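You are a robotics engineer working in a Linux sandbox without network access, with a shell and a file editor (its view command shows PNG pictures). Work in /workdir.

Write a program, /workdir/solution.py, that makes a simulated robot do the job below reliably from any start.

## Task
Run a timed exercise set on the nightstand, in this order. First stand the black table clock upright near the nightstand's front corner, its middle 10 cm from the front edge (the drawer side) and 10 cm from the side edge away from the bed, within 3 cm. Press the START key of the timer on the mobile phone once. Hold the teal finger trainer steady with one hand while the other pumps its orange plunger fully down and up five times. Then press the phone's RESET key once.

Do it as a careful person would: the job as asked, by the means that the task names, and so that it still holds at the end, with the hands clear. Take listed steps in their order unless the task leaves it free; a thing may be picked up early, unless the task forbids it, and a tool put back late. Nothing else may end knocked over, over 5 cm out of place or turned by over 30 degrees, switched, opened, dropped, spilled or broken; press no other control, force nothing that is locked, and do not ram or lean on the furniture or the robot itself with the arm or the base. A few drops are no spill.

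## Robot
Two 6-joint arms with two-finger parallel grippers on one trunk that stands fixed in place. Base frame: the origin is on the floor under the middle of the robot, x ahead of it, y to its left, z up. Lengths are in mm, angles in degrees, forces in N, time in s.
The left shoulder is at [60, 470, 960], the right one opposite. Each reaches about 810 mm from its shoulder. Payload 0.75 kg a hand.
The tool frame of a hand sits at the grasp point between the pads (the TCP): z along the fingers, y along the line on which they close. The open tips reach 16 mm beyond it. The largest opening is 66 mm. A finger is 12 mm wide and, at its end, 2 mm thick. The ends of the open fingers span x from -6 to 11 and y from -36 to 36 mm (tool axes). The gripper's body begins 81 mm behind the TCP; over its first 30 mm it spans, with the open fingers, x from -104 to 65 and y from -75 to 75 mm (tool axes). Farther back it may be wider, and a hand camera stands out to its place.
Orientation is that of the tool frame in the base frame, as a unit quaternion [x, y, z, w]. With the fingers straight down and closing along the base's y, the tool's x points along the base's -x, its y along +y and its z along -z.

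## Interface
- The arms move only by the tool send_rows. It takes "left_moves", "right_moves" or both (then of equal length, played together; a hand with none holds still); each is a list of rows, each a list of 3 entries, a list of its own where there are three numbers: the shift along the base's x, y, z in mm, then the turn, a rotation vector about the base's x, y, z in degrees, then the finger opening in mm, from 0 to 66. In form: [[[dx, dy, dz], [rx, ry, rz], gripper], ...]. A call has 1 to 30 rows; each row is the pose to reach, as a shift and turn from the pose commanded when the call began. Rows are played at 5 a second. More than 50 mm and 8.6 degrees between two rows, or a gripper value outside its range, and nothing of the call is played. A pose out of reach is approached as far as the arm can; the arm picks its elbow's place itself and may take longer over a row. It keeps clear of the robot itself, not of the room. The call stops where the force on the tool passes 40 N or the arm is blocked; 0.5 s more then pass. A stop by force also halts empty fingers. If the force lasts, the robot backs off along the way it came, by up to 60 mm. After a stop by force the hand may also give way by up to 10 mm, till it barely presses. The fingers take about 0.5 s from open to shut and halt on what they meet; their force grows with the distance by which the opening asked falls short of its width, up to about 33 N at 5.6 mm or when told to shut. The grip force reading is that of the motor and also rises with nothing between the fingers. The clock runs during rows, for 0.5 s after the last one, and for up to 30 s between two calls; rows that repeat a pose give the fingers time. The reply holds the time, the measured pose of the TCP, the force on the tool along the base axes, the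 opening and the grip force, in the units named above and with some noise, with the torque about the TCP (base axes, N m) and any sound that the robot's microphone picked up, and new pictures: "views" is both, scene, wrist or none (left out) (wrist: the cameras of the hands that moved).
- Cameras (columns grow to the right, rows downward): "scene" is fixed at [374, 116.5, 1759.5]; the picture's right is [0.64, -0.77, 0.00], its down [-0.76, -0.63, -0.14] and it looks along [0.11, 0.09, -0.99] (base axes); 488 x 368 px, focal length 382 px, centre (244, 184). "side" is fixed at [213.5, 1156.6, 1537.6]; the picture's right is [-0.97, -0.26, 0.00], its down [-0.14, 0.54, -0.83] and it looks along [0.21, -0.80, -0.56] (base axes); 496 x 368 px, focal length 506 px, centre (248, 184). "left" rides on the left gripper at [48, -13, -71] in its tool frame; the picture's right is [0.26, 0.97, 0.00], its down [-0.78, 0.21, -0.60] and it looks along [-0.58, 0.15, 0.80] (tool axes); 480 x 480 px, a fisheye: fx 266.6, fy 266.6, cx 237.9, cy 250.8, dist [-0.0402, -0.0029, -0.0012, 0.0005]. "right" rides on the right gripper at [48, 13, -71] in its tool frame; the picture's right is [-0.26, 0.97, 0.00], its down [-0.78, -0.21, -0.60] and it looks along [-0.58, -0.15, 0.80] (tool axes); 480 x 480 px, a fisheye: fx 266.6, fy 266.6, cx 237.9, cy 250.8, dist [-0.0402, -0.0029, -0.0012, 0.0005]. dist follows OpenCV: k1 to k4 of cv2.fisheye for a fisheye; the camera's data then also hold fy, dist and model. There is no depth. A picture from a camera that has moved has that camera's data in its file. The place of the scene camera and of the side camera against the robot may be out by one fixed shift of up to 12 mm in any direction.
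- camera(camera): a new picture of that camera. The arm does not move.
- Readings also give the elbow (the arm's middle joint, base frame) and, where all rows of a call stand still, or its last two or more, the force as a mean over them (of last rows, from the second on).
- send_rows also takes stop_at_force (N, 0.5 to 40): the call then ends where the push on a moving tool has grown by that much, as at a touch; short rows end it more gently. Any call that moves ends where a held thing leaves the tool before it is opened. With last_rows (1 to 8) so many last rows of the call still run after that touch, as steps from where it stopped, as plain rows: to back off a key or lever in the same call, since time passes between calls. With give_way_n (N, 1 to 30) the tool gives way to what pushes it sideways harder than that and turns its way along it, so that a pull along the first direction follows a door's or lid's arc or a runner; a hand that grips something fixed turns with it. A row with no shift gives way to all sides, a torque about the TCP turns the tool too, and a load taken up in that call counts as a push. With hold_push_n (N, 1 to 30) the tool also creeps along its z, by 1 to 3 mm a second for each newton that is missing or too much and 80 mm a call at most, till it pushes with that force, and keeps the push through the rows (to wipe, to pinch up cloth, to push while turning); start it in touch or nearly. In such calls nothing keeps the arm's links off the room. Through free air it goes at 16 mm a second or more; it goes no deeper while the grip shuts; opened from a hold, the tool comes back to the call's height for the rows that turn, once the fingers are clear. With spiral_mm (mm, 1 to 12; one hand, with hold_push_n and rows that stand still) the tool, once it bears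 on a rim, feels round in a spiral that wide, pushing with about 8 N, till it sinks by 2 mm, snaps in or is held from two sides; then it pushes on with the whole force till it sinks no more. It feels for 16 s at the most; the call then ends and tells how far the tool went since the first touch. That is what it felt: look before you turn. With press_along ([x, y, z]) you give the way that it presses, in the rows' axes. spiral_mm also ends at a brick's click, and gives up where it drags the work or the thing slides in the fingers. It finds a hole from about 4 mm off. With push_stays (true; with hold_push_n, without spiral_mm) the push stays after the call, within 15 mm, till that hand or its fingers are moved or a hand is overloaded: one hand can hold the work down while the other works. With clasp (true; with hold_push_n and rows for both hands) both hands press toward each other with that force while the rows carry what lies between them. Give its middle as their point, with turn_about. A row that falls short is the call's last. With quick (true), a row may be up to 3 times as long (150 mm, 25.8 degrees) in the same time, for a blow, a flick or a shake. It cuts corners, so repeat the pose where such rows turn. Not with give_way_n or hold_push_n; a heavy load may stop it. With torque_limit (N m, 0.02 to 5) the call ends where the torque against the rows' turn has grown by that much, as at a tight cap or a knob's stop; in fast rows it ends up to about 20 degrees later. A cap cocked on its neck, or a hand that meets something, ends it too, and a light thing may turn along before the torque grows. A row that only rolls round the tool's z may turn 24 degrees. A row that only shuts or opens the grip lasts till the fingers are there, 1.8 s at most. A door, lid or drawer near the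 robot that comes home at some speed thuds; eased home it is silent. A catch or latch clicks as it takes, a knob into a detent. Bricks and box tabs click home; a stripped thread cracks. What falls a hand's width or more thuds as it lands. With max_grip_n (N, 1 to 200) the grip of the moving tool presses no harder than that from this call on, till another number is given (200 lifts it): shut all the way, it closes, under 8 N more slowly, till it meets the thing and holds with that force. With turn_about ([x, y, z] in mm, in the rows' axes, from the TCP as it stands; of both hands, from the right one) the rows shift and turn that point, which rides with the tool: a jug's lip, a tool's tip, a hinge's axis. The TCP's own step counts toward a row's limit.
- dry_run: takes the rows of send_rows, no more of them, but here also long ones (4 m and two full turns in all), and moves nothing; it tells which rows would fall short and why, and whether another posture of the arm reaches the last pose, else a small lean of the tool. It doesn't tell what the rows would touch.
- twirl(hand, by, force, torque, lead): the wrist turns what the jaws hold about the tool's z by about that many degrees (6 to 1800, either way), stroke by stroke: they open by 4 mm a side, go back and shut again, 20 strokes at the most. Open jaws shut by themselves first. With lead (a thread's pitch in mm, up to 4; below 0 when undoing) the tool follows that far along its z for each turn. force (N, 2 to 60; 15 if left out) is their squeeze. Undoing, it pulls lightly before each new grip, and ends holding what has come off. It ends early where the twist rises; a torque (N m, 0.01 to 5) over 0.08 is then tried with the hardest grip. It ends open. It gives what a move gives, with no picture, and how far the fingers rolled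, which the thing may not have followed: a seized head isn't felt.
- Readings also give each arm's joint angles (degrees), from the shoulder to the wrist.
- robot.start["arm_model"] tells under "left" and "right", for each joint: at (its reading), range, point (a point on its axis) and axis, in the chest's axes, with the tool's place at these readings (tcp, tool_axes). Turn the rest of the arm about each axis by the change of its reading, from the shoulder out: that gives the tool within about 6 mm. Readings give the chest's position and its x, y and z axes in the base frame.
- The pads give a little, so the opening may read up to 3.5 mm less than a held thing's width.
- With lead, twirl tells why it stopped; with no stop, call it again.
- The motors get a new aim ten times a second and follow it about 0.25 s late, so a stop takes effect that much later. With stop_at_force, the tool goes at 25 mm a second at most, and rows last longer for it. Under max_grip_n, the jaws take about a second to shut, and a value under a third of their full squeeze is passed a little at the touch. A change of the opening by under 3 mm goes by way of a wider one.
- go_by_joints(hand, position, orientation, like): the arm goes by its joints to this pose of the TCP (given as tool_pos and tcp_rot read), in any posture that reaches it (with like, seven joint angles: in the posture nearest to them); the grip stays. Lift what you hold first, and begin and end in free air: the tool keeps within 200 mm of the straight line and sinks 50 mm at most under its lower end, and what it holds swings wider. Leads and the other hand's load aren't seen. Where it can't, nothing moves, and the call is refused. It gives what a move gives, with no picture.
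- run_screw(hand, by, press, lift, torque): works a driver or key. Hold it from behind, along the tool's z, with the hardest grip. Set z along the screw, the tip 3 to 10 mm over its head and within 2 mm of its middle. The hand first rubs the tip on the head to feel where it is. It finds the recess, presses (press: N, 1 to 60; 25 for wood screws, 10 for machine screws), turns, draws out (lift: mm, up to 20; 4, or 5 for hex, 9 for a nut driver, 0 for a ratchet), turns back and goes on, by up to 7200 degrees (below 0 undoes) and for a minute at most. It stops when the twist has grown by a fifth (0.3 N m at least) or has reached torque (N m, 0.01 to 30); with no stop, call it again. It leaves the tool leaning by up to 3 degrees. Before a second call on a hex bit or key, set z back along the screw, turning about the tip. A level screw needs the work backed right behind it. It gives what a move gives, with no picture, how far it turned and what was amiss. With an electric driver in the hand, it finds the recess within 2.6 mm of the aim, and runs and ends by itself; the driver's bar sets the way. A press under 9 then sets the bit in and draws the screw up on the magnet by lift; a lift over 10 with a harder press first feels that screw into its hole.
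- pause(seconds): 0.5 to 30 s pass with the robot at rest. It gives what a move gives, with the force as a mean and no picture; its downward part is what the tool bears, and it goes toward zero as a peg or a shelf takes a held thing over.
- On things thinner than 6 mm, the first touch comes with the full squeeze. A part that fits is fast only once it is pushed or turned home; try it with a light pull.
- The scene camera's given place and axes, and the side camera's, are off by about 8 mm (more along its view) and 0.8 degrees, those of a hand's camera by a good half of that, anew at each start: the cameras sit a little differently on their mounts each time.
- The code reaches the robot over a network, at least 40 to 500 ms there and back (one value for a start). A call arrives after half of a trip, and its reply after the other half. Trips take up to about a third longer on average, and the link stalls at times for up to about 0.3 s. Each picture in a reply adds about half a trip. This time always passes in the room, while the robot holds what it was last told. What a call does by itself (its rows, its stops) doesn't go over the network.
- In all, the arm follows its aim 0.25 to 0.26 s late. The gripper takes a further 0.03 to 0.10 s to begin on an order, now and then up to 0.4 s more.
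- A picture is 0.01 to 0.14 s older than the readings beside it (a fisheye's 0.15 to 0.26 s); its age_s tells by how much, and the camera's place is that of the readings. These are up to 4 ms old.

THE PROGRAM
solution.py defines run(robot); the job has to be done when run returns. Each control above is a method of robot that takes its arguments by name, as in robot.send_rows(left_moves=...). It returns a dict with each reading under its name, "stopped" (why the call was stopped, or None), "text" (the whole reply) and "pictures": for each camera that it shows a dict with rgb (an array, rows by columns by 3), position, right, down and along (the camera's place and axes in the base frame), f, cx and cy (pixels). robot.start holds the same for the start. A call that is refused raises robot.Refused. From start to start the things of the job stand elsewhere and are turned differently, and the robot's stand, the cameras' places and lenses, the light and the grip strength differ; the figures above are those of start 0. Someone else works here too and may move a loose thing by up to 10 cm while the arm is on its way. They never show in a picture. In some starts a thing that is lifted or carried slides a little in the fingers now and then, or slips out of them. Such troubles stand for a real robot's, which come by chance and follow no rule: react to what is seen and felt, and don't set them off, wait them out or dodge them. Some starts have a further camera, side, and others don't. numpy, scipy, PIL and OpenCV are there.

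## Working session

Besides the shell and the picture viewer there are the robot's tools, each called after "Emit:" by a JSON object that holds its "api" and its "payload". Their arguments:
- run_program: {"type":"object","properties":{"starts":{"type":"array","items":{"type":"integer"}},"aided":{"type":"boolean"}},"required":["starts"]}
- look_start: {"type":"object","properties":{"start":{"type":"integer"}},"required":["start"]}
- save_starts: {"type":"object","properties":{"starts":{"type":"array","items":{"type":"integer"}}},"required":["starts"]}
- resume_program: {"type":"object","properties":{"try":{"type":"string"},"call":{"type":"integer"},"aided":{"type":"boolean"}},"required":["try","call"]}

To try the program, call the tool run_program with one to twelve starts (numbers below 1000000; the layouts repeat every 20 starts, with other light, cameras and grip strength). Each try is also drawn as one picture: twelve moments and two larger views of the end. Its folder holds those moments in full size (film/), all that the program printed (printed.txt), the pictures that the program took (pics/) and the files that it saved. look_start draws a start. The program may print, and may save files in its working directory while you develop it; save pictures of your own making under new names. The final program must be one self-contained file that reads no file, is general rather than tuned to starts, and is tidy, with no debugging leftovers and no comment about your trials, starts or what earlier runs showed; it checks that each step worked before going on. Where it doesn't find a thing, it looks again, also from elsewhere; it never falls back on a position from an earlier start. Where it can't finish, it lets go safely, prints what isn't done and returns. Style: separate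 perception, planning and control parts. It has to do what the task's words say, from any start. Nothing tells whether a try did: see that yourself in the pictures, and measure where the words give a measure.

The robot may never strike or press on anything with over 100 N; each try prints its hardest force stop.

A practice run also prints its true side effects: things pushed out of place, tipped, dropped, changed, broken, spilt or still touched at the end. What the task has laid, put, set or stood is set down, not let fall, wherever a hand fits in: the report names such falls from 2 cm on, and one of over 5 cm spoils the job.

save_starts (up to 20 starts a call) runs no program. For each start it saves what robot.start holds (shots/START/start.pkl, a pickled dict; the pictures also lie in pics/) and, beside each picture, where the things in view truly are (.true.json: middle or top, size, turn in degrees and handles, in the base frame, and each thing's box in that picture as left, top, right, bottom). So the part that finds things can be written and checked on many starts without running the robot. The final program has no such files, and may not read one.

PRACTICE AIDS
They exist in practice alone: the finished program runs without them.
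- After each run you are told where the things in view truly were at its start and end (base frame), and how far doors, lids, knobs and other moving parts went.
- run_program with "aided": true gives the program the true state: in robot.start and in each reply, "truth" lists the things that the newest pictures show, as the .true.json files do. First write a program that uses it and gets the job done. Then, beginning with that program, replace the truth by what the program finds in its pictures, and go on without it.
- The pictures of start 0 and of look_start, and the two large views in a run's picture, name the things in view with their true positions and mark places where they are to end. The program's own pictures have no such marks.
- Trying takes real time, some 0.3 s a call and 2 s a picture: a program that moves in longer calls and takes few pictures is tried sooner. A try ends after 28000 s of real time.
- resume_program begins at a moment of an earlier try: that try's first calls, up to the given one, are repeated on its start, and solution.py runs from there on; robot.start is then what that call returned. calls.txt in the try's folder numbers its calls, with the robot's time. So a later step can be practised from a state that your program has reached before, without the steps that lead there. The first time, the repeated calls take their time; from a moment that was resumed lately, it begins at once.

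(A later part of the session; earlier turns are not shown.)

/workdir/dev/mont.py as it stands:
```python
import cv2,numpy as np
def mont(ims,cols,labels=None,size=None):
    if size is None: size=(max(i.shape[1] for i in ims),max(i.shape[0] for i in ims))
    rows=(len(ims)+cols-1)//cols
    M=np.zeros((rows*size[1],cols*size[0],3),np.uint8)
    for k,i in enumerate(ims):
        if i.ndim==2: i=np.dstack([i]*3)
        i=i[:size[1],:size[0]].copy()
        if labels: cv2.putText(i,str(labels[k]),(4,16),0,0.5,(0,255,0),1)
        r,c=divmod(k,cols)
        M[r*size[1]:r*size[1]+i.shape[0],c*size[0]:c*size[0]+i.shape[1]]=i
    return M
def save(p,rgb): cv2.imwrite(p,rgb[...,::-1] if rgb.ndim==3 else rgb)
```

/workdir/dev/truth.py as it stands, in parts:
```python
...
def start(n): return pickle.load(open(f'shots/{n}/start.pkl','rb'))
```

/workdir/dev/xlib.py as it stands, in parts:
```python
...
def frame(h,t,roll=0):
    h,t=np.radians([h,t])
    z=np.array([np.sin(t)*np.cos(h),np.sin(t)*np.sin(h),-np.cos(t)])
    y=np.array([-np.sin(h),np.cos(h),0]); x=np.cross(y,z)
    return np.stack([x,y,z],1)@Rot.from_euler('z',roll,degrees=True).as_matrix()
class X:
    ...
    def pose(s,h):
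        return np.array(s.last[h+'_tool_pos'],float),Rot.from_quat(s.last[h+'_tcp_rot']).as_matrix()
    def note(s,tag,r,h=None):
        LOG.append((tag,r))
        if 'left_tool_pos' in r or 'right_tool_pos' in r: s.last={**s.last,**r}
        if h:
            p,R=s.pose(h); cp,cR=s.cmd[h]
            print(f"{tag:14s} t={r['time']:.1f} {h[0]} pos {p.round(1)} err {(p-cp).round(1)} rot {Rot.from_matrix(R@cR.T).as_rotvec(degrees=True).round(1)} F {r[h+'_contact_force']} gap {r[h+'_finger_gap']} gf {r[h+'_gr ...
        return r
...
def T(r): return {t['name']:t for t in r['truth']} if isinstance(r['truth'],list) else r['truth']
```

View /workdir/runs/002_start0/film.png

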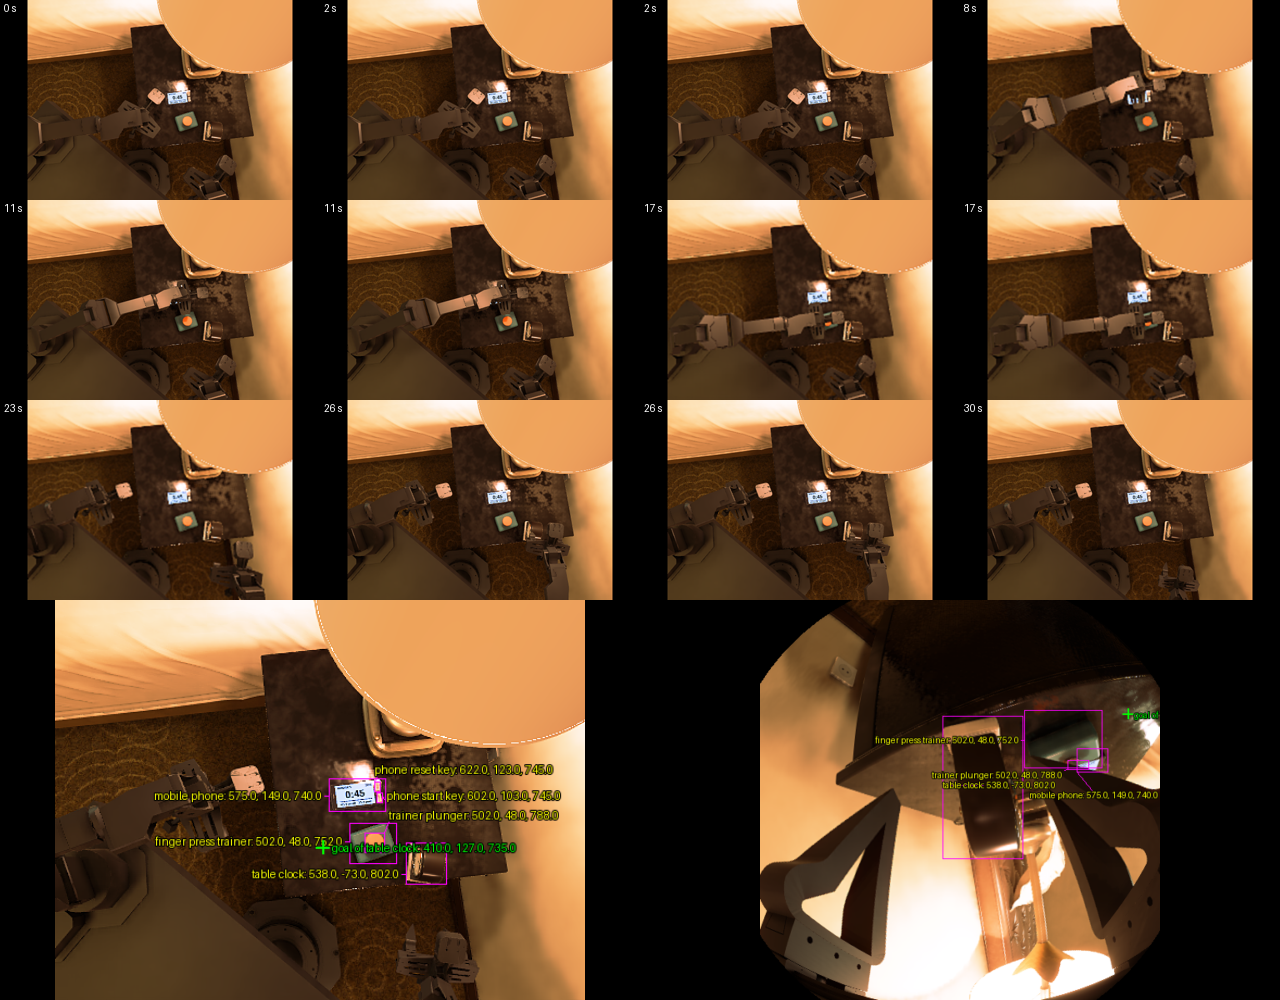

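```bash
cd /workdir; cat > dev/show.py <<'E'
import sys,pickle; sys.path.insert(0,'/workdir/dev')
from mont import *
def load(run):
    import glob
    d=glob.glob(f'/workdir/runs/{run}*')[0]
    return pickle.load(open(d+'/log.pkl','rb'))
def pics(run,cams=('left','right')):
    return [(tag,c,p,r) for tag,r in load(run) for c,p in r.get('pictures',{}).items() if c in cams]
def gam(im,g=0.7): return (255*(im/255.)**g).astype(np.uint8)
E
python3 -c "
import sys; sys.path.insert(0,'dev')
from show import *
P=[p for p in pics('002') if p[0] in('L1','L2','L3','L4','L6','L7','R1','R2','R3')]
save('dev/a.png',mont([gam(p[2]['rgb']) for p in P],3,[p[0] for p in P]))
"
```

```text
(no output)
```

View /workdir/dev/a.png

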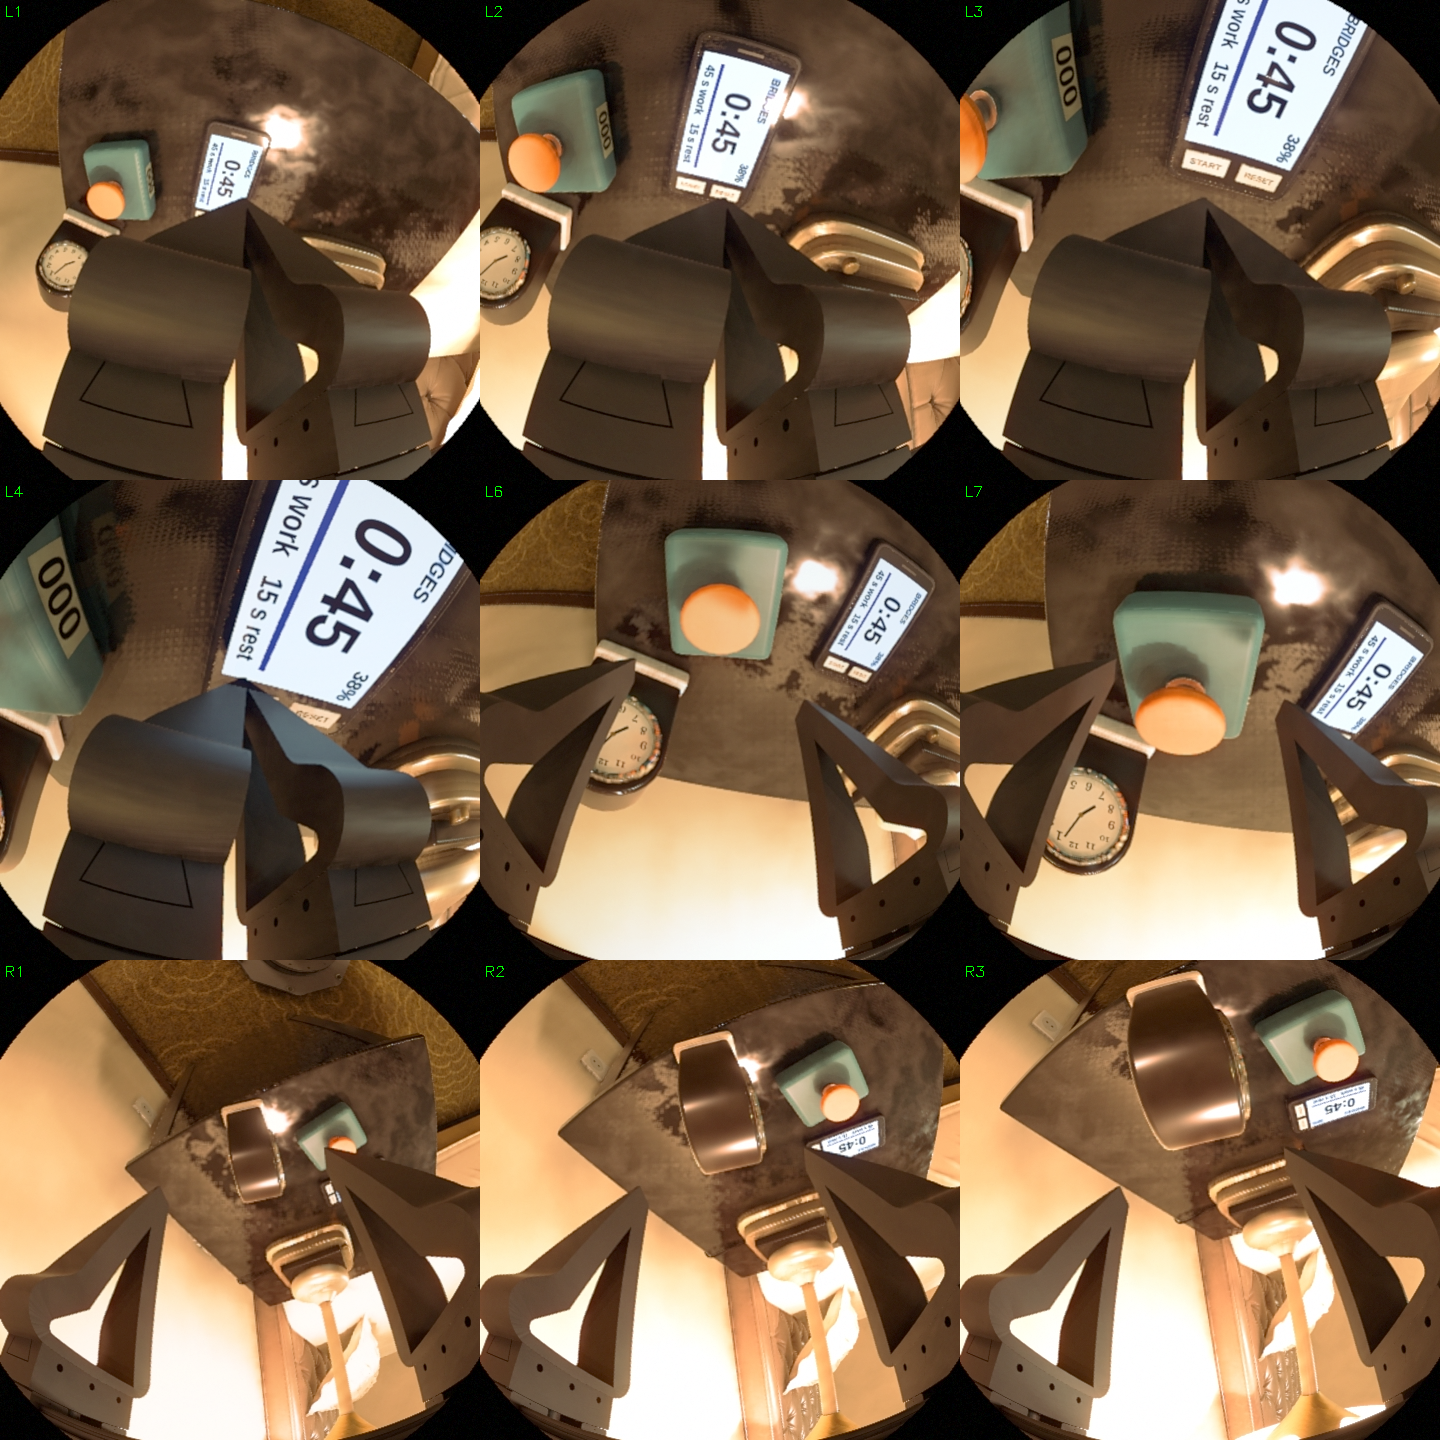

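```bash
cd /workdir; cat > dev/kin.py <<'E'
import numpy as np
from scipy.spatial.transform import Rotation as Rot
from scipy.optimize import least_squares
J=[0,1,3,4,5,6]
class Kin:
    def __init__(s,start,h):
        m=start['arm_model'][h]; c=np.array(start['chest position'])
        s.at=np.array(m['at'])[J]; s.ax=np.array(m['axis'])[J]; s.ax/=np.linalg.norm(s.ax,axis=1)[:,None]
        s.pt=np.array(m['point'])[J]+c; s.rng=np.array(m['range'])[J]
        s.p=np.array(m['tcp'])+c; s.R=Rot.from_matrix(np.array(m['tool_axes']).T).as_matrix()
    def fk(s,q,full=False):
        R=np.eye(3); t=np.zeros(3); A=[];P=[]
        for a,p,d in zip(s.ax,s.pt,np.radians(np.array(q)-s.at)):
            A.append(R@a);P.append(R@p+t)
            r=Rot.from_rotvec(a*d).as_matrix()
            t=t+R@(p-r@p); R=R@r
        if full: return R@s.p+t,R@s.R,np.array(A),np.array(P)
        return R@s.p+t,R@s.R
    def jac(s,q):
        p,R,A,P=s.fk(q,True)
        return np.vstack([np.cross(A,p-P).T,A.T])
    def ik(s,p,R,q0):
        def f(q):
            a,b=s.fk(q); return np.r_[a-p,200*Rot.from_matrix(b@R.T).as_rotvec()]
        r=least_squares(f,q0); return r.x,np.linalg.norm(r.fun)
E
cat > dev/t.py <<'E'
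import sys; sys.path.insert(0,'dev')
from show import *; from kin import *; from xlib import frame
np.set_printoptions(suppress=True,linewidth=200,precision=2)
L=load('002'); s=L[0][1]; K={h:Kin(s,h) for h in('left','right')}
ph=np.array([573,148,740]);key=np.array([600,101,745]);tr=np.array([503,47,752]);ck=np.array([538,-73,802])
C=dict(L1=(ph+[-60,60,200],frame(-45,10)),L2=(ph+[0,0,120],frame(-45,15)),L3=(key+[0,0,60],frame(-45,20)),L4=(key+[0,0,40],frame(-45,25)),L5=(key+[0,0,40],frame(-45,25)),L6=(tr+[0,0,150],frame(-45,20)),L7=(tr+[-20,20,90],frame(-45,20)),Lpark=([330,330,1000],frame(-30,0)),R1=(ck+[-100,-60,220],frame(31,10)),R2=(ck+[-40,-24,150],frame(31,20)),R3=(ck+[-10,-6,115],frame(31,30)),R4=(ck+[-80,-48,115],frame(31,40)),R5=(ck+[-120,-72,60],frame(31,40)))
prev={h:K[h].at for h in K}
for tag,r in L:
    if tag not in C: continue
    h='left' if tag[0]=='L' else 'right'; q=np.array(r[h+'_joint angles'])[J]
    p,R=K[h].fk(q); pm=np.array(r[h+'_tool_pos']); Rm=Rot.from_quat(r[h+'_tcp_rot']).as_matrix()
    qc,e=K[h].ik(*C[tag],q); qm,_=K[h].ik(pm,Rm,q)
    tau=K[h].jac(q).T@np.r_[np.array(r[h+'_contact_force'])/1000,r[h+'_wrist_torque']]
    print(tag,'fk-read',(p-pm).round(1),'dq',(qm-prev[h]).round(0),'q-qc',(qm-qc),'tau',tau, np.array(r[h+'_elbow'])-K[h].fk(q,True)[3][2]); prev[h]=qm
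E
python3 dev/t.py
```

```text
L1 fk-read [-0.  0. -0.] dq [-13.  16. -15.   4. -11. -59.] q-qc [-0.1  -0.24  0.58  0.76  0.13 -0.26] tau [1.01 1.71 5.4  0.18 3.5  0.01] [-2.09  1.43 -3.51]
L2 fk-read [ 0.4 -0.1  0.4] dq [  2.  19. -17.   1.  -7.   1.] q-qc [-0.42 -0.82  1.97  1.15 -0.46 -0.83] tau [ 0.64  1.8   5.77 -0.08  4.67 -0.04] [-0.96 -0.23 -4.71]
L3 fk-read [0.2 0.3 0.3] dq [  2.  14. -15.   1.  -4.   2.] q-qc [-0.29 -1.    2.46  1.05 -0.79 -0.89] tau [ 0.24  2.44  6.03 -0.23  5.34 -0.08] [ 0.84 -0.65 -1.79]
L4 fk-read [ 0.3 -0.   0.2] dq [ -0.  -1.  10.   2. -13.  -3.] q-qc [-0.06  0.89  1.68  1.13 -0.72 -1.02] tau [-0.23 -2.65 -5.85  0.1  -3.88 -0.04] [-0.32 -2.09 -0.95]
L5 fk-read [-0.3 -0.1 -0.2] dq [-0. -0. -0.  0. -0. -0.] q-qc [-0.13  0.84  1.6   1.47 -0.83 -1.43] tau [-0.19 -0.7  -3.63  0.21 -2.69  0.09] [-1.07  0.52 -1.16]
L6 fk-read [-0.1 -0.3 -0.3] dq [ 10. -15.   6.  -7.  14.  14.] q-qc [-0.57  2.03  1.12  1.43 -0.5  -1.2 ] tau [0.21 4.78 2.53 0.06 0.07 0.01] [ 0.24 -2.45 -0.75]
L7 fk-read [-0.3 -0.   0.5] dq [  0.  -3.  16.   0. -13.  -0.] q-qc [-0.47  1.83  0.26  1.38  0.4  -1.35] tau [-0.52  0.12 -5.41 -0.12 -3.8   0.  ] [ 1.11  1.51 -3.59]
Lpark fk-read [-0.2 -0.2  0.3] dq [-16. -51.  38.  -1.  31.   0.] q-qc [-0.39  0.57 -0.65  0.83  0.61 -0.58] tau [ 0.34  0.13 -4.16  0.36 -3.15  0.02] [-2.24 -2.11  1.42]
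R1 fk-read [ 0.2 -0.4  0.3] dq [-11.   0.  -0.  -1. -10. -42.] q-qc [-0.22 -0.4   0.22  1.03  0.95 -0.13] tau [0.39 2.36 6.68 0.13 4.81 0.03] [1.69 1.58 0.43]
R2 fk-read [0.4 0.  0.7] dq [ -1.   9.   0.  -2. -20.  -0.] q-qc [-0.27 -0.52  0.53  1.2   0.42 -0.85] tau [-0.25  0.7   4.62  0.14  3.77  0.07] [-0.91 -0.9  -2.72]
R3 fk-read [0.1 0.4 0.7] dq [ -0.   3.   4.  -2. -18.   1.] q-qc [-0.47 -0.89  0.46  2.06  0.03 -2.05] tau [-0.17 -3.6  -3.49 -0.03 -1.23  0.07] [1.65 1.52 0.1 ]
R4 fk-read [0.1 0.1 0.6] dq [  3. -16.  33. -16. -24.  18.] q-qc [-0.38  0.96  0.03  3.15  0.19 -3.12] tau [ 0.22  1.19 -4.3  -0.12 -2.13  0.07] [ 0.45 -1.02  0.64]
R5 fk-read [-0.1  0.   0.6] dq [  2.  -1.  14. -33. -10.  35.] q-qc [-0.56  0.51  0.28  4.78 -0.62 -5.2 ] tau [ 0.42  1.68 -3.28 -0.1  -1.    0.07] [-2.37 -0.21 -0.41]
```

```bash
cd /workdir; cat > dev/cam.py <<'E'
import numpy as np, cv2
from scipy.spatial.transform import Rotation as Rot
class Cam:
    def __init__(s,p):
        s.p=np.array(p['position'],float); s.R=Rot.from_matrix(np.stack([p['right'],p['down'],p['along']],1)).as_matrix()
        s.f=p['f']; s.c=np.array([p['cx'],p['cy']]); s.k=np.array(p['dist']) if p.get('model')=='fisheye' else None; s.rgb=p.get('rgb')
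    def moved(s,v):
        import copy; c=copy.copy(s); c.p=s.p+v[:3]; c.R=Rot.from_rotvec(v[3:6],degrees=True).as_matrix()@s.R; return c
    def proj(s,P):
        q=(np.asarray(P,float)-s.p)@s.R
        if s.k is None: return q[...,:2]/q[...,2:]*s.f+s.c
        r=np.hypot(q[...,0],q[...,1])+1e-9; t=np.arctan2(r,q[...,2]); t2=t*t
        d=t*(1+t2*(s.k[0]+t2*(s.k[1]+t2*(s.k[2]+t2*s.k[3]))))
        return q[...,:2]*(d/r*s.f)[...,None]+s.c
    def ray(s,uv):
        m=(np.asarray(uv,float)-s.c)/s.f
        if s.k is None: v=np.concatenate([m,np.ones(m.shape[:-1]+(1,))],-1)
        else:
            d=np.linalg.norm(m,axis=-1)+1e-9; t=d.copy()
            for _ in range(8):
                t2=t*t; t=d/(1+t2*(s.k[0]+t2*(s.k[1]+t2*(s.k[2]+t2*s.k[3]))))
            v=np.concatenate([m*(np.sin(t)/d)[...,None],np.cos(t)[...,None]],-1)
        v=v/np.linalg.norm(v,axis=-1,keepdims=True)
        return v@s.R.T
    def hit(s,uv,z):
        v=s.ray(uv); return s.p+v*((z-s.p[2])/v[...,2])[...,None]
    def plan(s,c,yaw,w,h,res,img=None):
        a=np.radians(yaw); ex=np.array([np.cos(a),np.sin(a),0]); ey=np.array([np.sin(a),-np.cos(a),0])
        X,Y=np.meshgrid(np.arange(-w/2,w/2,res),np.arange(-h/2,h/2,res))
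        uv=s.proj(np.array(c)+X[...,None]*ex+Y[...,None]*ey).astype(np.float32)
        return cv2.remap(s.rgb if img is None else img,uv[...,0],uv[...,1],cv2.INTER_CUBIC)
E
cat > dev/t.py <<'E'
import sys; sys.path.insert(0,'dev')
from show import *; from cam import *
ims=[];L=[]
for tag,c,p,r in pics('002',('left','right','scene','side')):
    if (tag,c) in [('start','left'),('start','scene'),('start','side'),('L1','left'),('L2','left'),('L3','left'),('L6','left'),('R3','right'),('L4','left')]:
        im=Cam(p).plan([573,148,745],-45,220,140,0.5).copy()
        cv2.rectangle(im,(220-134,140-67),(220+134,140+67),(0,255,0),1)
        for y in(-14,14): cv2.circle(im,(220+105,140+2*y),3,(255,0,0),1)
        ims.append(im);L.append(tag+c)
save('dev/a.png',mont(ims,3,L))
E
python3 dev/t.py
```

```text
(no output)
```

View /workdir/dev/a.png

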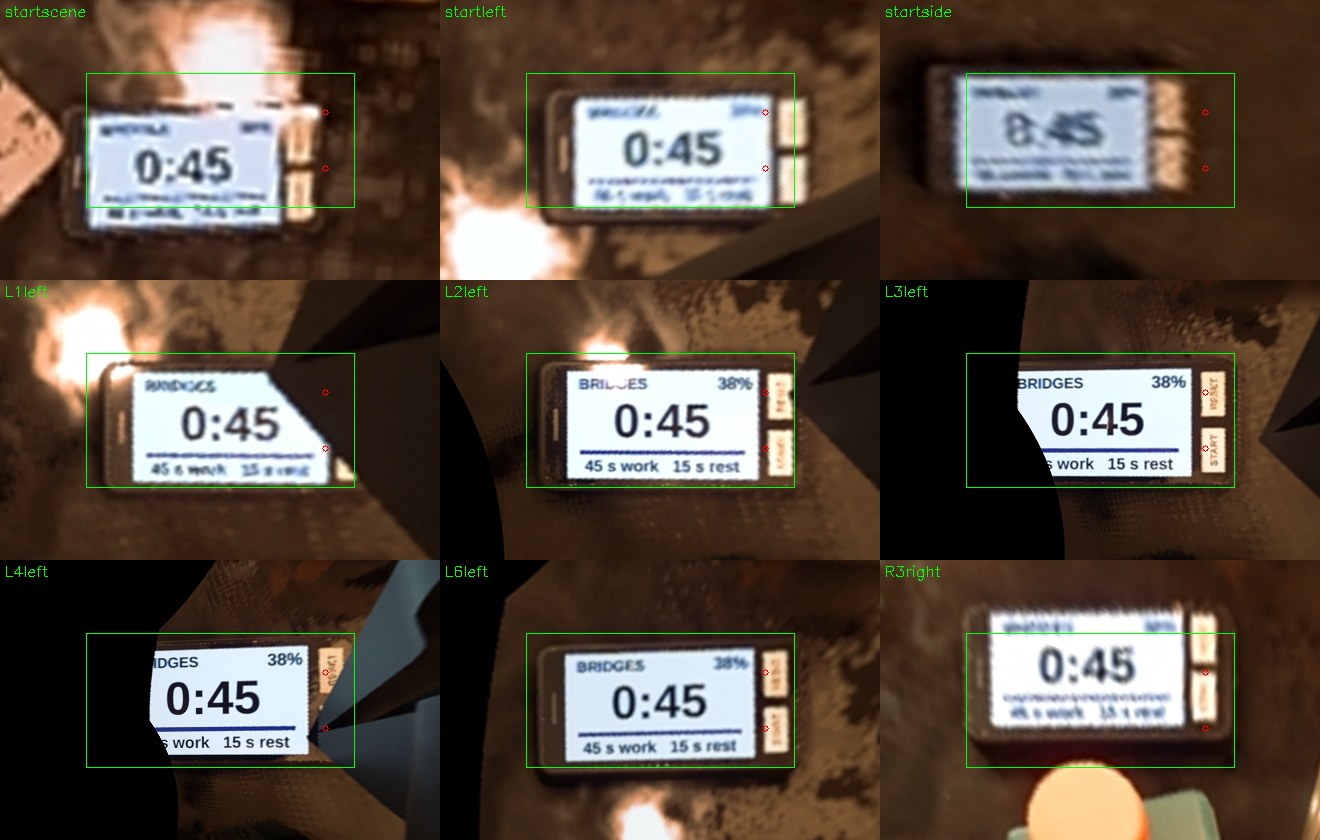

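```bash
cd /workdir; cat > dev/x2.py <<'E'
def run(robot):
    x=X(robot); rng=np.random.default_rng(1); D=[]
    for h in('left','right'): x.cmd[h]=(x.cmd[h][0],frame(0,0))
    def go(h,p,R=None,**k):
        r=x.go(h,p,R,**k); D.append((h,x.cmd[h],r))
    try:
        for h,c,R in(('left',[560,170,870],frame(-35,25)),('right',[480,20,940],frame(48,40))):
            c=np.array(c,float)
            go(h,c+[0,0,70],R,hold=0)
            for ax in([0,0,1],[np.cos(np.radians(-31 if h=='left' else 49)),np.sin(np.radians(-31 if h=='left' else 49)),0],[-np.sin(np.radians(-31 if h=='left' else 49)),np.cos(np.radians(-31 if h=='left' else 49)),0]):
                ax=np.array(ax)
                seq=[60,50,40,30,20,10,0,5,10,15,20,25,30,40,50,60,55,50,45,40,35,30,20] if ax[2] else [-20,-10,0,10,20,17,14,11,8,4,0,-10,-20,-17,-14,-11,-8,-4,0]
                for s in seq: go(h,c+ax*s+([0,0,20] if not ax[2] else 0),hold=0,tag=f'a{s}')
            for k in range(3): D.append((h,x.cmd[h],x.note('pause',robot.pause(seconds=1),h)))
            for k in range(25): go(h,c+[0,0,40]+rng.uniform(-1,1,3)*[40,40,40],Rot.from_rotvec(rng.normal(0,3,3),degrees=True).as_matrix()@R,hold=0,tag='rnd')
            if h=='left': go(h,[330,330,1000],frame(-30,0))
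    finally:
        pickle.dump((robot.start,D),open('d.pkl','wb'))
E
cat dev/xlib.py dev/x2.py | sed 's/            print(f"{tag/            0 and print(f"{tag/' > solution.py
```

```text
(no output)
```

Emit:
{"api": "run_program", "payload": {"starts": [0,20]}}

```text
start 0: the program ran to its end; ended at 194 s after 181 calls; force stops 0; side effects: none; picture: runs/003_start0/film.png
truly, at the start (base frame, mm): table clock middle [538.0, -73.0, 802.0], turned -149.0 degrees; nightstand top top [559.0, 262.0, 735.0], turned -135.0 degrees; phone start key middle [600.0, 101.0, 745.0], slid to -0.0 (shut 0.0, open 1.0); finger press trainer middle [503.0, 47.0, 752.0], turned -123.0 degrees; trainer plunger middle [503.0, 47.0, 788.0], slid to -0.0 (shut 0.0, open 15.0); phone reset key middle [620.0, 121.0, 745.0], slid to -0.0 (shut 0.0, open 1.0); mobile phone middle [573.0, 148.0, 740.0], turned -45.0 degrees; bedside lamp switch middle [709.0, 197.0, 782.0], slid to -0.0 (shut 0.0, open 4.0); bedside lamp middle [799.0, 177.0, 1132.0], turned -135.0 degrees
truly, at the end (base frame, mm): table clock middle [538.0, -73.0, 802.0], turned -149.0 degrees; nightstand top top [559.0, 262.0, 735.0], turned -135.0 degrees; phone start key middle [600.0, 101.0, 745.0], slid to -0.0 (shut 0.0, open 1.0); finger press trainer middle [503.0, 47.0, 752.0], turned -123.0 degrees; trainer plunger middle [503.0, 47.0, 788.0], slid to -0.0 (shut 0.0, open 15.0); phone reset key middle [620.0, 121.0, 745.0], slid to -0.0 (shut 0.0, open 1.0); mobile phone middle [573.0, 148.0, 740.0], turned -45.0 degrees; bedside lamp switch middle [709.0, 197.0, 782.0], slid to -0.0 (shut 0.0, open 4.0); bedside lamp middle [799.0, 177.0, 1132.0], turned -135.0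 degrees
truly, parts that move: phone start key slides from 0 (shut) to 1 (open) mm: -0 at the start, -0 to -0 on the way, -0 at the end; trainer plunger slides from 0 (shut) to 15 (open) mm: -0 at the start, -0 to -0 on the way, -0 at the end; phone reset key slides from 0 (shut) to 1 (open) mm: -0 at the start, -0 to -0 on the way, -0 at the end; bedside lamp switch slides from 0 (shut) to 4 (open) mm: -0 at the start, -0 to -0 on the way, -0 at the end; top nightstand drawer slides from 0 (shut) to 330 (open) mm: 0 at the start, 0 to 0 on the way, 0 at the end

start 20: the program ran to its end; ended at 166 s after 181 calls; force stops 0; side effects: none; picture: runs/003_start20/film.png
truly, at the start (base frame, mm): table clock middle [538.0, -73.0, 802.0], turned -149.0 degrees; nightstand top top [559.0, 262.0, 735.0], turned -135.0 degrees; phone start key middle [600.0, 101.0, 745.0], slid to -0.0 (shut 0.0, open 1.0); finger press trainer middle [503.0, 47.0, 752.0], turned -123.0 degrees; trainer plunger middle [503.0, 47.0, 788.0], slid to -0.0 (shut 0.0, open 15.0); phone reset key middle [620.0, 121.0, 745.0], slid to -0.0 (shut 0.0, open 1.0); mobile phone middle [573.0, 148.0, 740.0], turned -45.0 degrees; bedside lamp switch middle [709.0, 197.0, 782.0], slid to -0.0 (shut 0.0, open 4.0); bedside lamp middle [799.0, 177.0, 1132.0], turned -135.0 degrees
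truly, at the end (base frame, mm): table clock middle [538.0, -73.0, 802.0], turned -149.0 degrees; nightstand top top [559.0, 262.0, 735.0], turned -135.0 degrees; phone start key middle [600.0, 101.0, 745.0], slid to -0.0 (shut 0.0, open 1.0); finger press trainer middle [503.0, 47.0, 752.0], turned -123.0 degrees; trainer plunger middle [503.0, 47.0, 788.0], slid to -0.0 (shut 0.0, open 15.0); phone reset key middle [620.0, 121.0, 745.0], slid to -0.0 (shut 0.0, open 1.0); mobile phone middle [573.0, 148.0, 740.0], turned -45.0 degrees; bedside lamp switch middle [709.0, 197.0, 782.0], slid to -0.0 (shut 0.0, open 4.0); bedside lamp middle [799.0, 177.0, 1132.0], turned -135.0 degrees
truly, parts that move: phone start key slides from 0 (shut) to 1 (open) mm: -0 at the start, -0 to -0 on the way, -0 at the end; trainer plunger slides from 0 (shut) to 15 (open) mm: -0 at the start, -0 to -0 on the way, -0 at the end; phone reset key slides from 0 (shut) to 1 (open) mm: -0 at the start, -0 to -0 on the way, -0 at the end; bedside lamp switch slides from 0 (shut) to 4 (open) mm: -0 at the start, -0 to -0 on the way, -0 at the end; top nightstand drawer slides from 0 (shut) to 330 (open) mm: 0 at the start, 0 to 0 on the way, 0 at the end
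```

```bash
cd /workdir; cat > dev/t.py <<'E'
import sys,pickle; sys.path.insert(0,'dev')
from kin import *
import matplotlib
E
python3 dev/t.py 2>&1 | tail -1
cat > dev/plot.py <<'E'
import numpy as np, cv2
COL=[(200,0,0),(0,140,0),(0,0,220),(200,120,0),(150,0,150),(0,150,150),(90,90,90)]
def plot(series,w=480,h=300,title='',line=True,xl=None,yl=None):
    im=np.full((h,w,3),255,np.uint8)
    X=np.concatenate([np.asarray(s[0],float) for s in series]);Y=np.concatenate([np.asarray(s[1],float) for s in series])
    x0,x1=xl or (X.min(),X.max()+1e-6); y0,y1=yl or (Y.min(),Y.max()+1e-6)
    f=lambda x,y:(int(45+(x-x0)/(x1-x0)*(w-55)),int(h-22-(y-y0)/(y1-y0)*(h-42)))
    def ticks(a,b):
        st=10**np.floor(np.log10((b-a)/2.5)); st*=1 if (b-a)/st<8 else 2 if (b-a)/st<14 else 5
        return np.arange(np.ceil(a/st)*st,b,st)
    for t in ticks(x0,x1): cv2.line(im,f(t,y0),f(t,y1),(225,)*3); cv2.putText(im,f'{t:.4g}',(f(t,y0)[0]-12,h-6),0,.38,(0,0,0))
    for t in ticks(y0,y1): cv2.line(im,f(x0,t),f(x1,t),(225,)*3); cv2.putText(im,f'{round(t,6):.4g}',(2,f(x0,t)[1]+4),0,.38,(0,0,0))
    for s,c in zip(series,COL*9):
        P=[f(a,b) for a,b in zip(s[0],s[1])]
        if line: cv2.polylines(im,[np.array(P)],False,c,1,cv2.LINE_AA)
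        for p in P: cv2.circle(im,p,2,c,-1)
    cv2.putText(im,title,(60,13),0,.45,(0,0,0))
    return im
E
cat > dev/t.py <<'E'
import sys,pickle; sys.path.insert(0,'dev')
from kin import *; from plot import *; from mont import *
np.set_printoptions(suppress=True,linewidth=200,precision=2)
ims=[]
for run in('003_start0','003_start20'):
  s,D=pickle.load(open(f'runs/{run}/d.pkl','rb'))
  for h in('left','right'):
    K=Kin(s,h); Q=[];C=[];E=[];F=[];Z=[]
    for hh,(p,R),r in D:
        if hh!=h: continue
        q=np.array(r[h+'_joint angles'])[J]; pm=np.array(r[h+'_tool_pos']); Rm=Rot.from_quat(r[h+'_tcp_rot']).as_matrix()
        Q.append(K.ik(pm,Rm,q)[0]); C.append(K.ik(p,R,q)[0]); E.append(pm-p); F.append(r[h+'_contact_force'])
    Q,C,E,F=map(np.array,(Q,C,E,F)); n=np.arange(len(Q))
    ims.append(plot([(n,E[:,i]) for i in range(3)],title=run+h+' pos err'))
    ims.append(plot([(n,(Q-C)[:,i]) for i in (0,1,2,4)],title='q-qc 1 2 3 5'))
    ims.append(plot([(n,C[:,i]-C[10,i]) for i in (0,1,2,4)],title='qc',yl=(-20,20)))
    ims.append(plot([(n,F[:,i]) for i in range(3)],title='F'))
save('dev/a.png',mont(ims,4))
E
python3 dev/t.py
```

```text
ModuleNotFoundError: No module named 'matplotlib'
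```

View /workdir/dev/a.png

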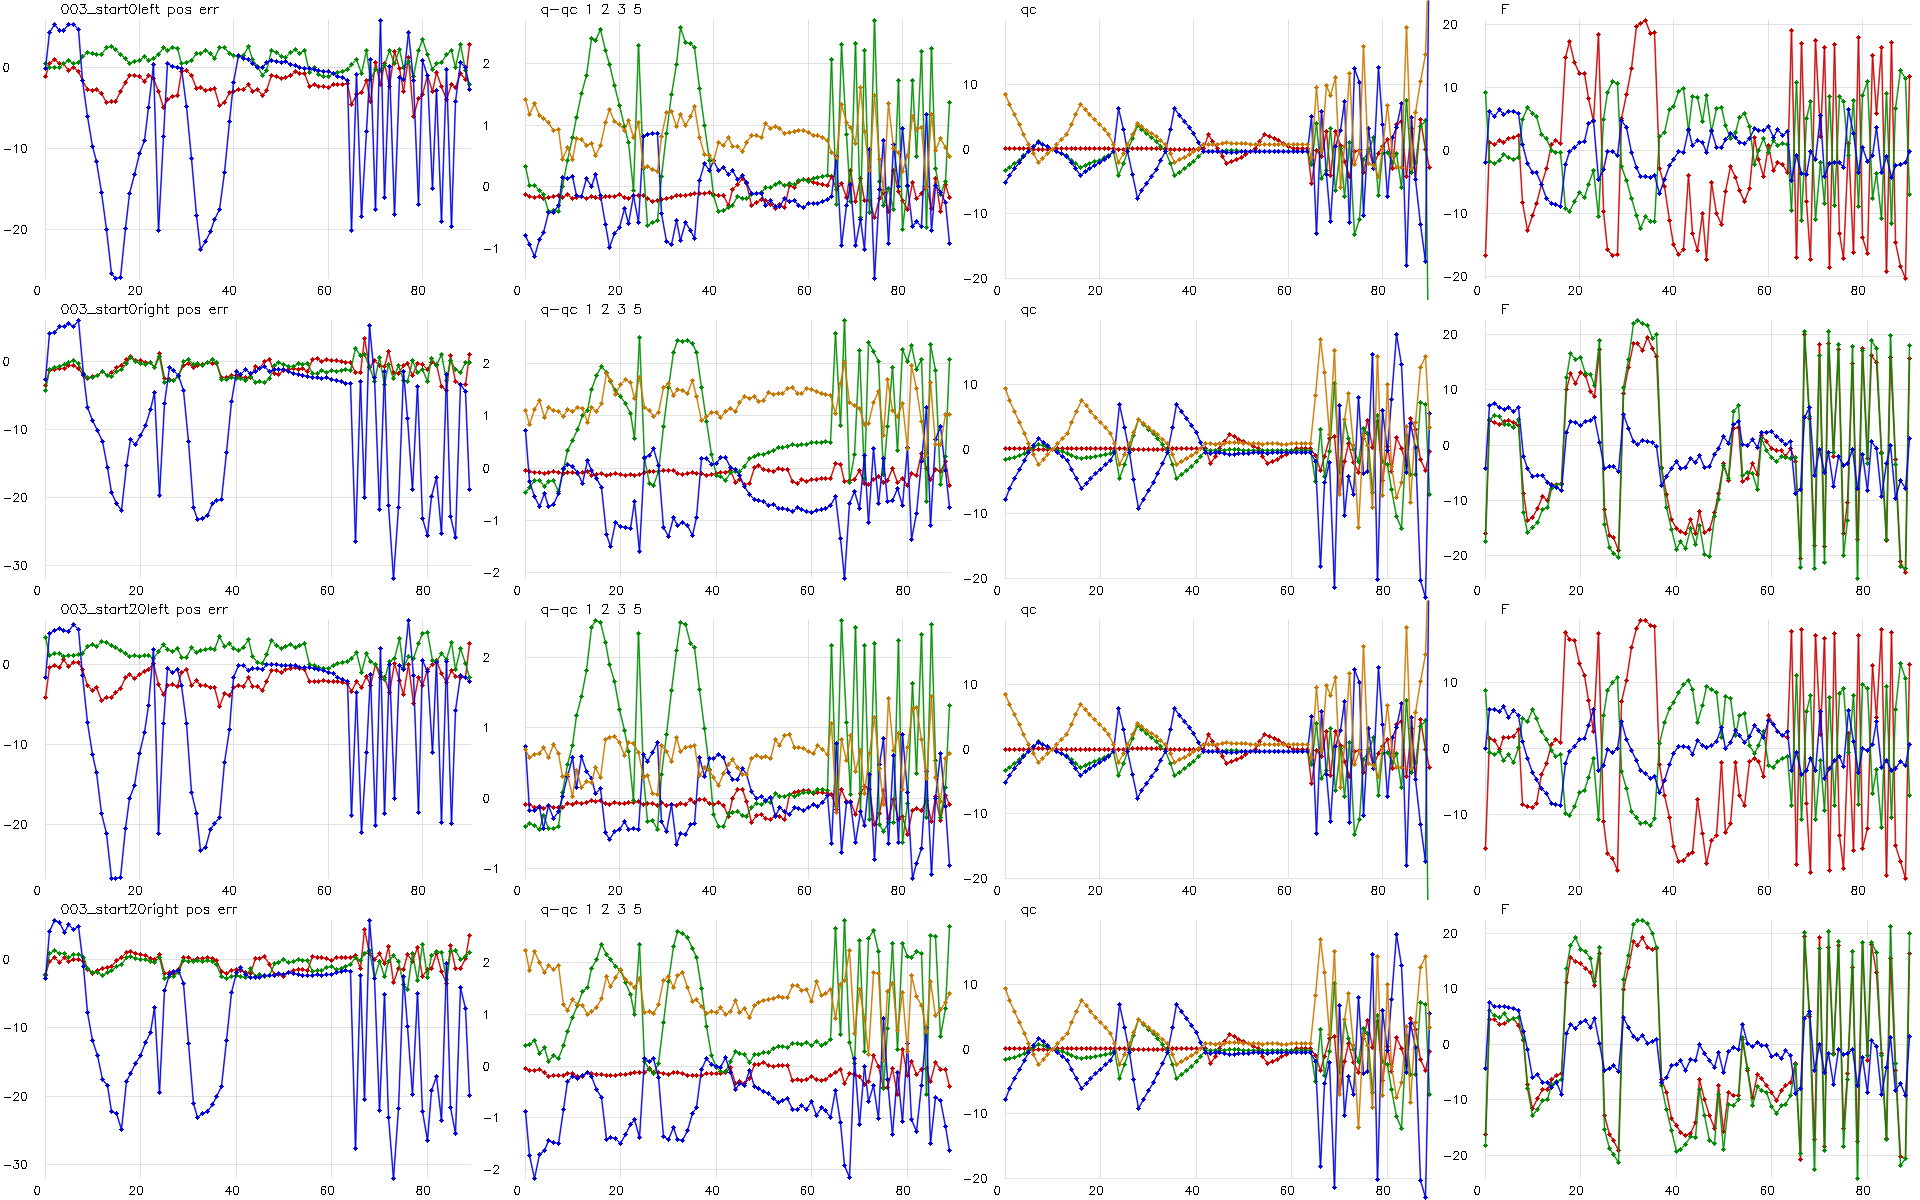

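```bash
cd /workdir; cat > dev/x3.py <<'E'
def run(robot):
    x=X(robot)
    for h in('left','right'): x.cmd[h]=(x.cmd[h][0],frame(0,0))
    def tell(tag,r,h='left'):
        t=T(r) if r.get('truth') else {}
        extra=[l for l in r['text'].split('\n') if not l.startswith(('left_','right_','chest','time','left joints','right joints'))]
        print(tag,round(r['time'],1),'cz',x.cmd[h][0][2].round(1),r[h+'_tool_pos'],r[h+'_contact_force'],[(k[:9],v['now']) for k,v in t.items() if 'now' in v and abs(v['now'])>0.04],r['stopped'] or '',extra or '')
    try:
        x.go('left',[330,300,1000],frame(-30,0))
        x.go('left',[400,250,1000],frame(-45,60))
        for g in(66,50,33,16,0): x.go('left',x.cmd['left'][0],gap=g,hold=4,views='wrist',tag=f'fin{g}')
        key=np.array([600,101,746.]); d=np.array([.707,-.707,0]); R=frame(-45,25)
        tip=R@[8,0,16]; c=key+d*6-tip
        x.go('left',c+[-60,60,120],R); 
        x.go('left',c+[0,0,60],R,views='wrist',tag='k60')
        x.go('left',c+[0,0,35],R,views='wrist',tag='k35')
        e=x.pose('left')[0]-x.cmd['left'][0]; c=c-[e[0],e[1],0]
        for z in range(20,-41,-5): tell('k',x.go('left',c+[0,0,z],hold=0,views='wrist' if z%10==0 else 'none',tag=f'k{z}'))
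        for z in range(-30,61,15): tell('u',x.go('left',c+[0,0,z],hold=0,views='wrist' if z%30==0 else 'none',tag=f'u{z}'))
        c=np.array([503,47,800.])-tip+d*5
        x.go('left',c+[-20,20,90],views='both',tag='p90'); x.go('left',c+[0,0,40],views='wrist',tag='p40')
        for z in list(range(20,-20,-5))+list(range(-20,-81,-10)): tell('p',x.go('left',c+[0,0,z],hold=0,views='wrist',tag=f'p{z}'))
        for z in range(-60,61,15): tell('u',x.go('left',c+[0,0,z],hold=0,views='wrist',tag=f'pu{z}'))
        x.go('left',[560,150,880],frame(-60,20),gap=66,views='both',tag='after')
    finally: x.save()
E
sed -i 's/            print(f"{tag/            0 and print(f"{tag/' dev/xlib.py; cat dev/xlib.py dev/x3.py > solution.py
```

```text
(no output)
```

Emit:
{"api": "run_program", "payload": {"starts": [0], "aided": true}}

```text
start 0: the program ran to its end; ended at 72 s after 57 calls; force stops 2, the hardest at 40 N; side effects: none; picture: runs/004_start0/film.png
truly, at the start (base frame, mm): table clock middle [538.0, -73.0, 802.0], turned -149.0 degrees; nightstand top top [559.0, 262.0, 735.0], turned -135.0 degrees; phone start key middle [600.0, 101.0, 745.0], slid to -0.0 (shut 0.0, open 1.0); finger press trainer middle [503.0, 47.0, 752.0], turned -123.0 degrees; trainer plunger middle [503.0, 47.0, 788.0], slid to -0.0 (shut 0.0, open 15.0); phone reset key middle [620.0, 121.0, 745.0], slid to -0.0 (shut 0.0, open 1.0); mobile phone middle [573.0, 148.0, 740.0], turned -45.0 degrees; bedside lamp switch middle [709.0, 197.0, 782.0], slid to -0.0 (shut 0.0, open 4.0); bedside lamp middle [799.0, 177.0, 1132.0], turned -135.0 degrees
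truly, at the end (base frame, mm): table clock middle [538.0, -73.0, 802.0], turned -149.0 degrees; nightstand top top [559.0, 262.0, 735.0], turned -135.0 degrees; phone start key middle [597.0, 103.0, 745.0], slid to -0.0 (shut 0.0, open 1.0); finger press trainer middle [474.0, 70.0, 752.0], turned -123.0 degrees; trainer plunger middle [474.0, 70.0, 788.0], slid to -0.0 (shut 0.0, open 15.0); phone reset key middle [617.0, 123.0, 745.0], slid to -0.0 (shut 0.0, open 1.0); mobile phone middle [571.0, 151.0, 740.0], turned -46.0 degrees; bedside lamp switch middle [709.0, 197.0, 782.0], slid to -0.0 (shut 0.0, open 4.0); bedside lamp middle [799.0, 177.0, 1132.0], turned -135.0 degrees; top nightstand drawer middle [622.0, 218.0, 600.0], slid to 0.0 (shut 0.0, open 330.0)
truly, parts that move: phone start key slides from 0 (shut) to 1 (open) mm: -0 at the start, -0 to 1 on the way, -0 at the end; trainer plunger slides from 0 (shut) to 15 (open) mm: -0 at the start, -0 to 15 on the way, -0 at the end; phone reset key slides from 0 (shut) to 1 (open) mm: -0 at the start, -0 to -0 on the way, -0 at the end; bedside lamp switch slides from 0 (shut) to 4 (open) mm: -0 at the start, -0 to -0 on the way, -0 at the end; top nightstand drawer slides from 0 (shut) to 330 (open) mm: 0 at the start, 0 to 0 on the way, 0 at the end
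832.5] [2.6, -1.3, 6.2] []  ['stops so far: 1, the hardest at 40 N']
p 50.7 cz 812.9 [511.6, 41.8, 827.5] [2.5, -1.9, 6.2] []  ['stops so far: 1, the hardest at 40 N']
p 51.7 cz 807.9 [511.8, 42.0, 821.9] [2.8, -2.0, 5.3] []  ['stops so far: 1, the hardest at 40 N']
p 52.7 cz 802.9 [512.3, 41.4, 820.4] [0.9, -0.5, 7.8] []  ['stops so far: 1, the hardest at 40 N']
p 53.8 cz 797.9 [512.5, 41.1, 818.1] [1.2, -1.0, 9.7] [('trainer p', 2.5)]  ['stops so far: 1, the hardest at 40 N']
p 54.8 cz 787.9 [512.9, 41.2, 812.6] [-0.1, 0.9, 13.4] [('trainer p', 7.8)]  ['stops so far: 1, the hardest at 40 N']
p 55.9 cz 777.9 [513.7, 40.3, 806.5] [-5.2, 5.6, 16.8] [('trainer p', 13.9)]  ['stops so far: 1, the hardest at 40 N']
p 56.9 cz 767.9 [516.1, 38.7, 806.1] [-4.4, 4.6, 25.0] [('trainer p', 15.0)]  ['stops so far: 1, the hardest at 40 N']
p 57.9 cz 757.9 [519.3, 36.6, 808.0] [-19.2, 18.9, 28.7] [('trainer p', 15.0)]  ['stops so far: 1, the hardest at 40 N']
p 59.0 cz 815.2 [521.9, 34.9, 815.2] [-4.5, 3.7, 5.8] [('trainer p', 9.2)] stopped in row 1 (left hand): the force on the tool passed its limit at 40 N (the readings are from after the stop); the commanded pose is now the measured one ['stops so far: 2, the hardest at 40 N', 'stopped in row 1 (left hand): the force on the tool passed its limit at 40 N (the readings are from after the stop); the commanded pose is now the measured one']
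p 60.5 cz 737.9 [524.3, 30.7, 790.7] [2.6, 0.3, 29.2] [('trainer p', 15.0)]  ['stops so far: 2, the hardest at 40 N']
u 61.5 cz 757.9 [522.3, 32.3, 790.9] [17.4, -14.6, 11.2] [('trainer p', 15.0)]  ['stops so far: 2, the hardest at 40 N']
u 62.5 cz 772.9 [517.1, 36.2, 793.0] [16.1, -14.1, 7.6] [('trainer p', 12.6)]  ['stops so far: 2, the hardest at 40 N']
u 63.6 cz 787.9 [511.8, 40.1, 794.4] [15.4, -12.3, 2.3] [('trainer p', 7.2)]  ['stops so far: 2, the hardest at 40 N']
u 64.6 cz 802.9 [508.2, 42.5, 796.4] [12.3, -11.0, -2.9] [('trainer p', 1.9)]  ['stops so far: 2, the hardest at 40 N']
u 65.7 cz 817.9 [504.2, 45.7, 798.3] [13.9, -13.0, -8.4] []  ['stops so far: 2, the hardest at 40 N']
u 66.7 cz 832.9 [502.6, 47.1, 809.6] [10.0, -9.8, -8.3] []  ['stops so far: 2, the hardest at 40 N']
u 67.8 cz 847.9 [501.2, 48.2, 821.1] [1.0, -0.1, -9.2] []  ['stops so far: 2, the hardest at 40 N']
u 68.8 cz 862.9 [501.8, 47.3, 835.9] [-0.3, -0.5, -8.5] []  ['stops so far: 2, the hardest at 40 N']
u 69.9 cz 877.9 [502.9, 46.3, 851.4] [0.8, 1.0, -8.4] []  ['stops so far: 2, the hardest at 40 N']
```

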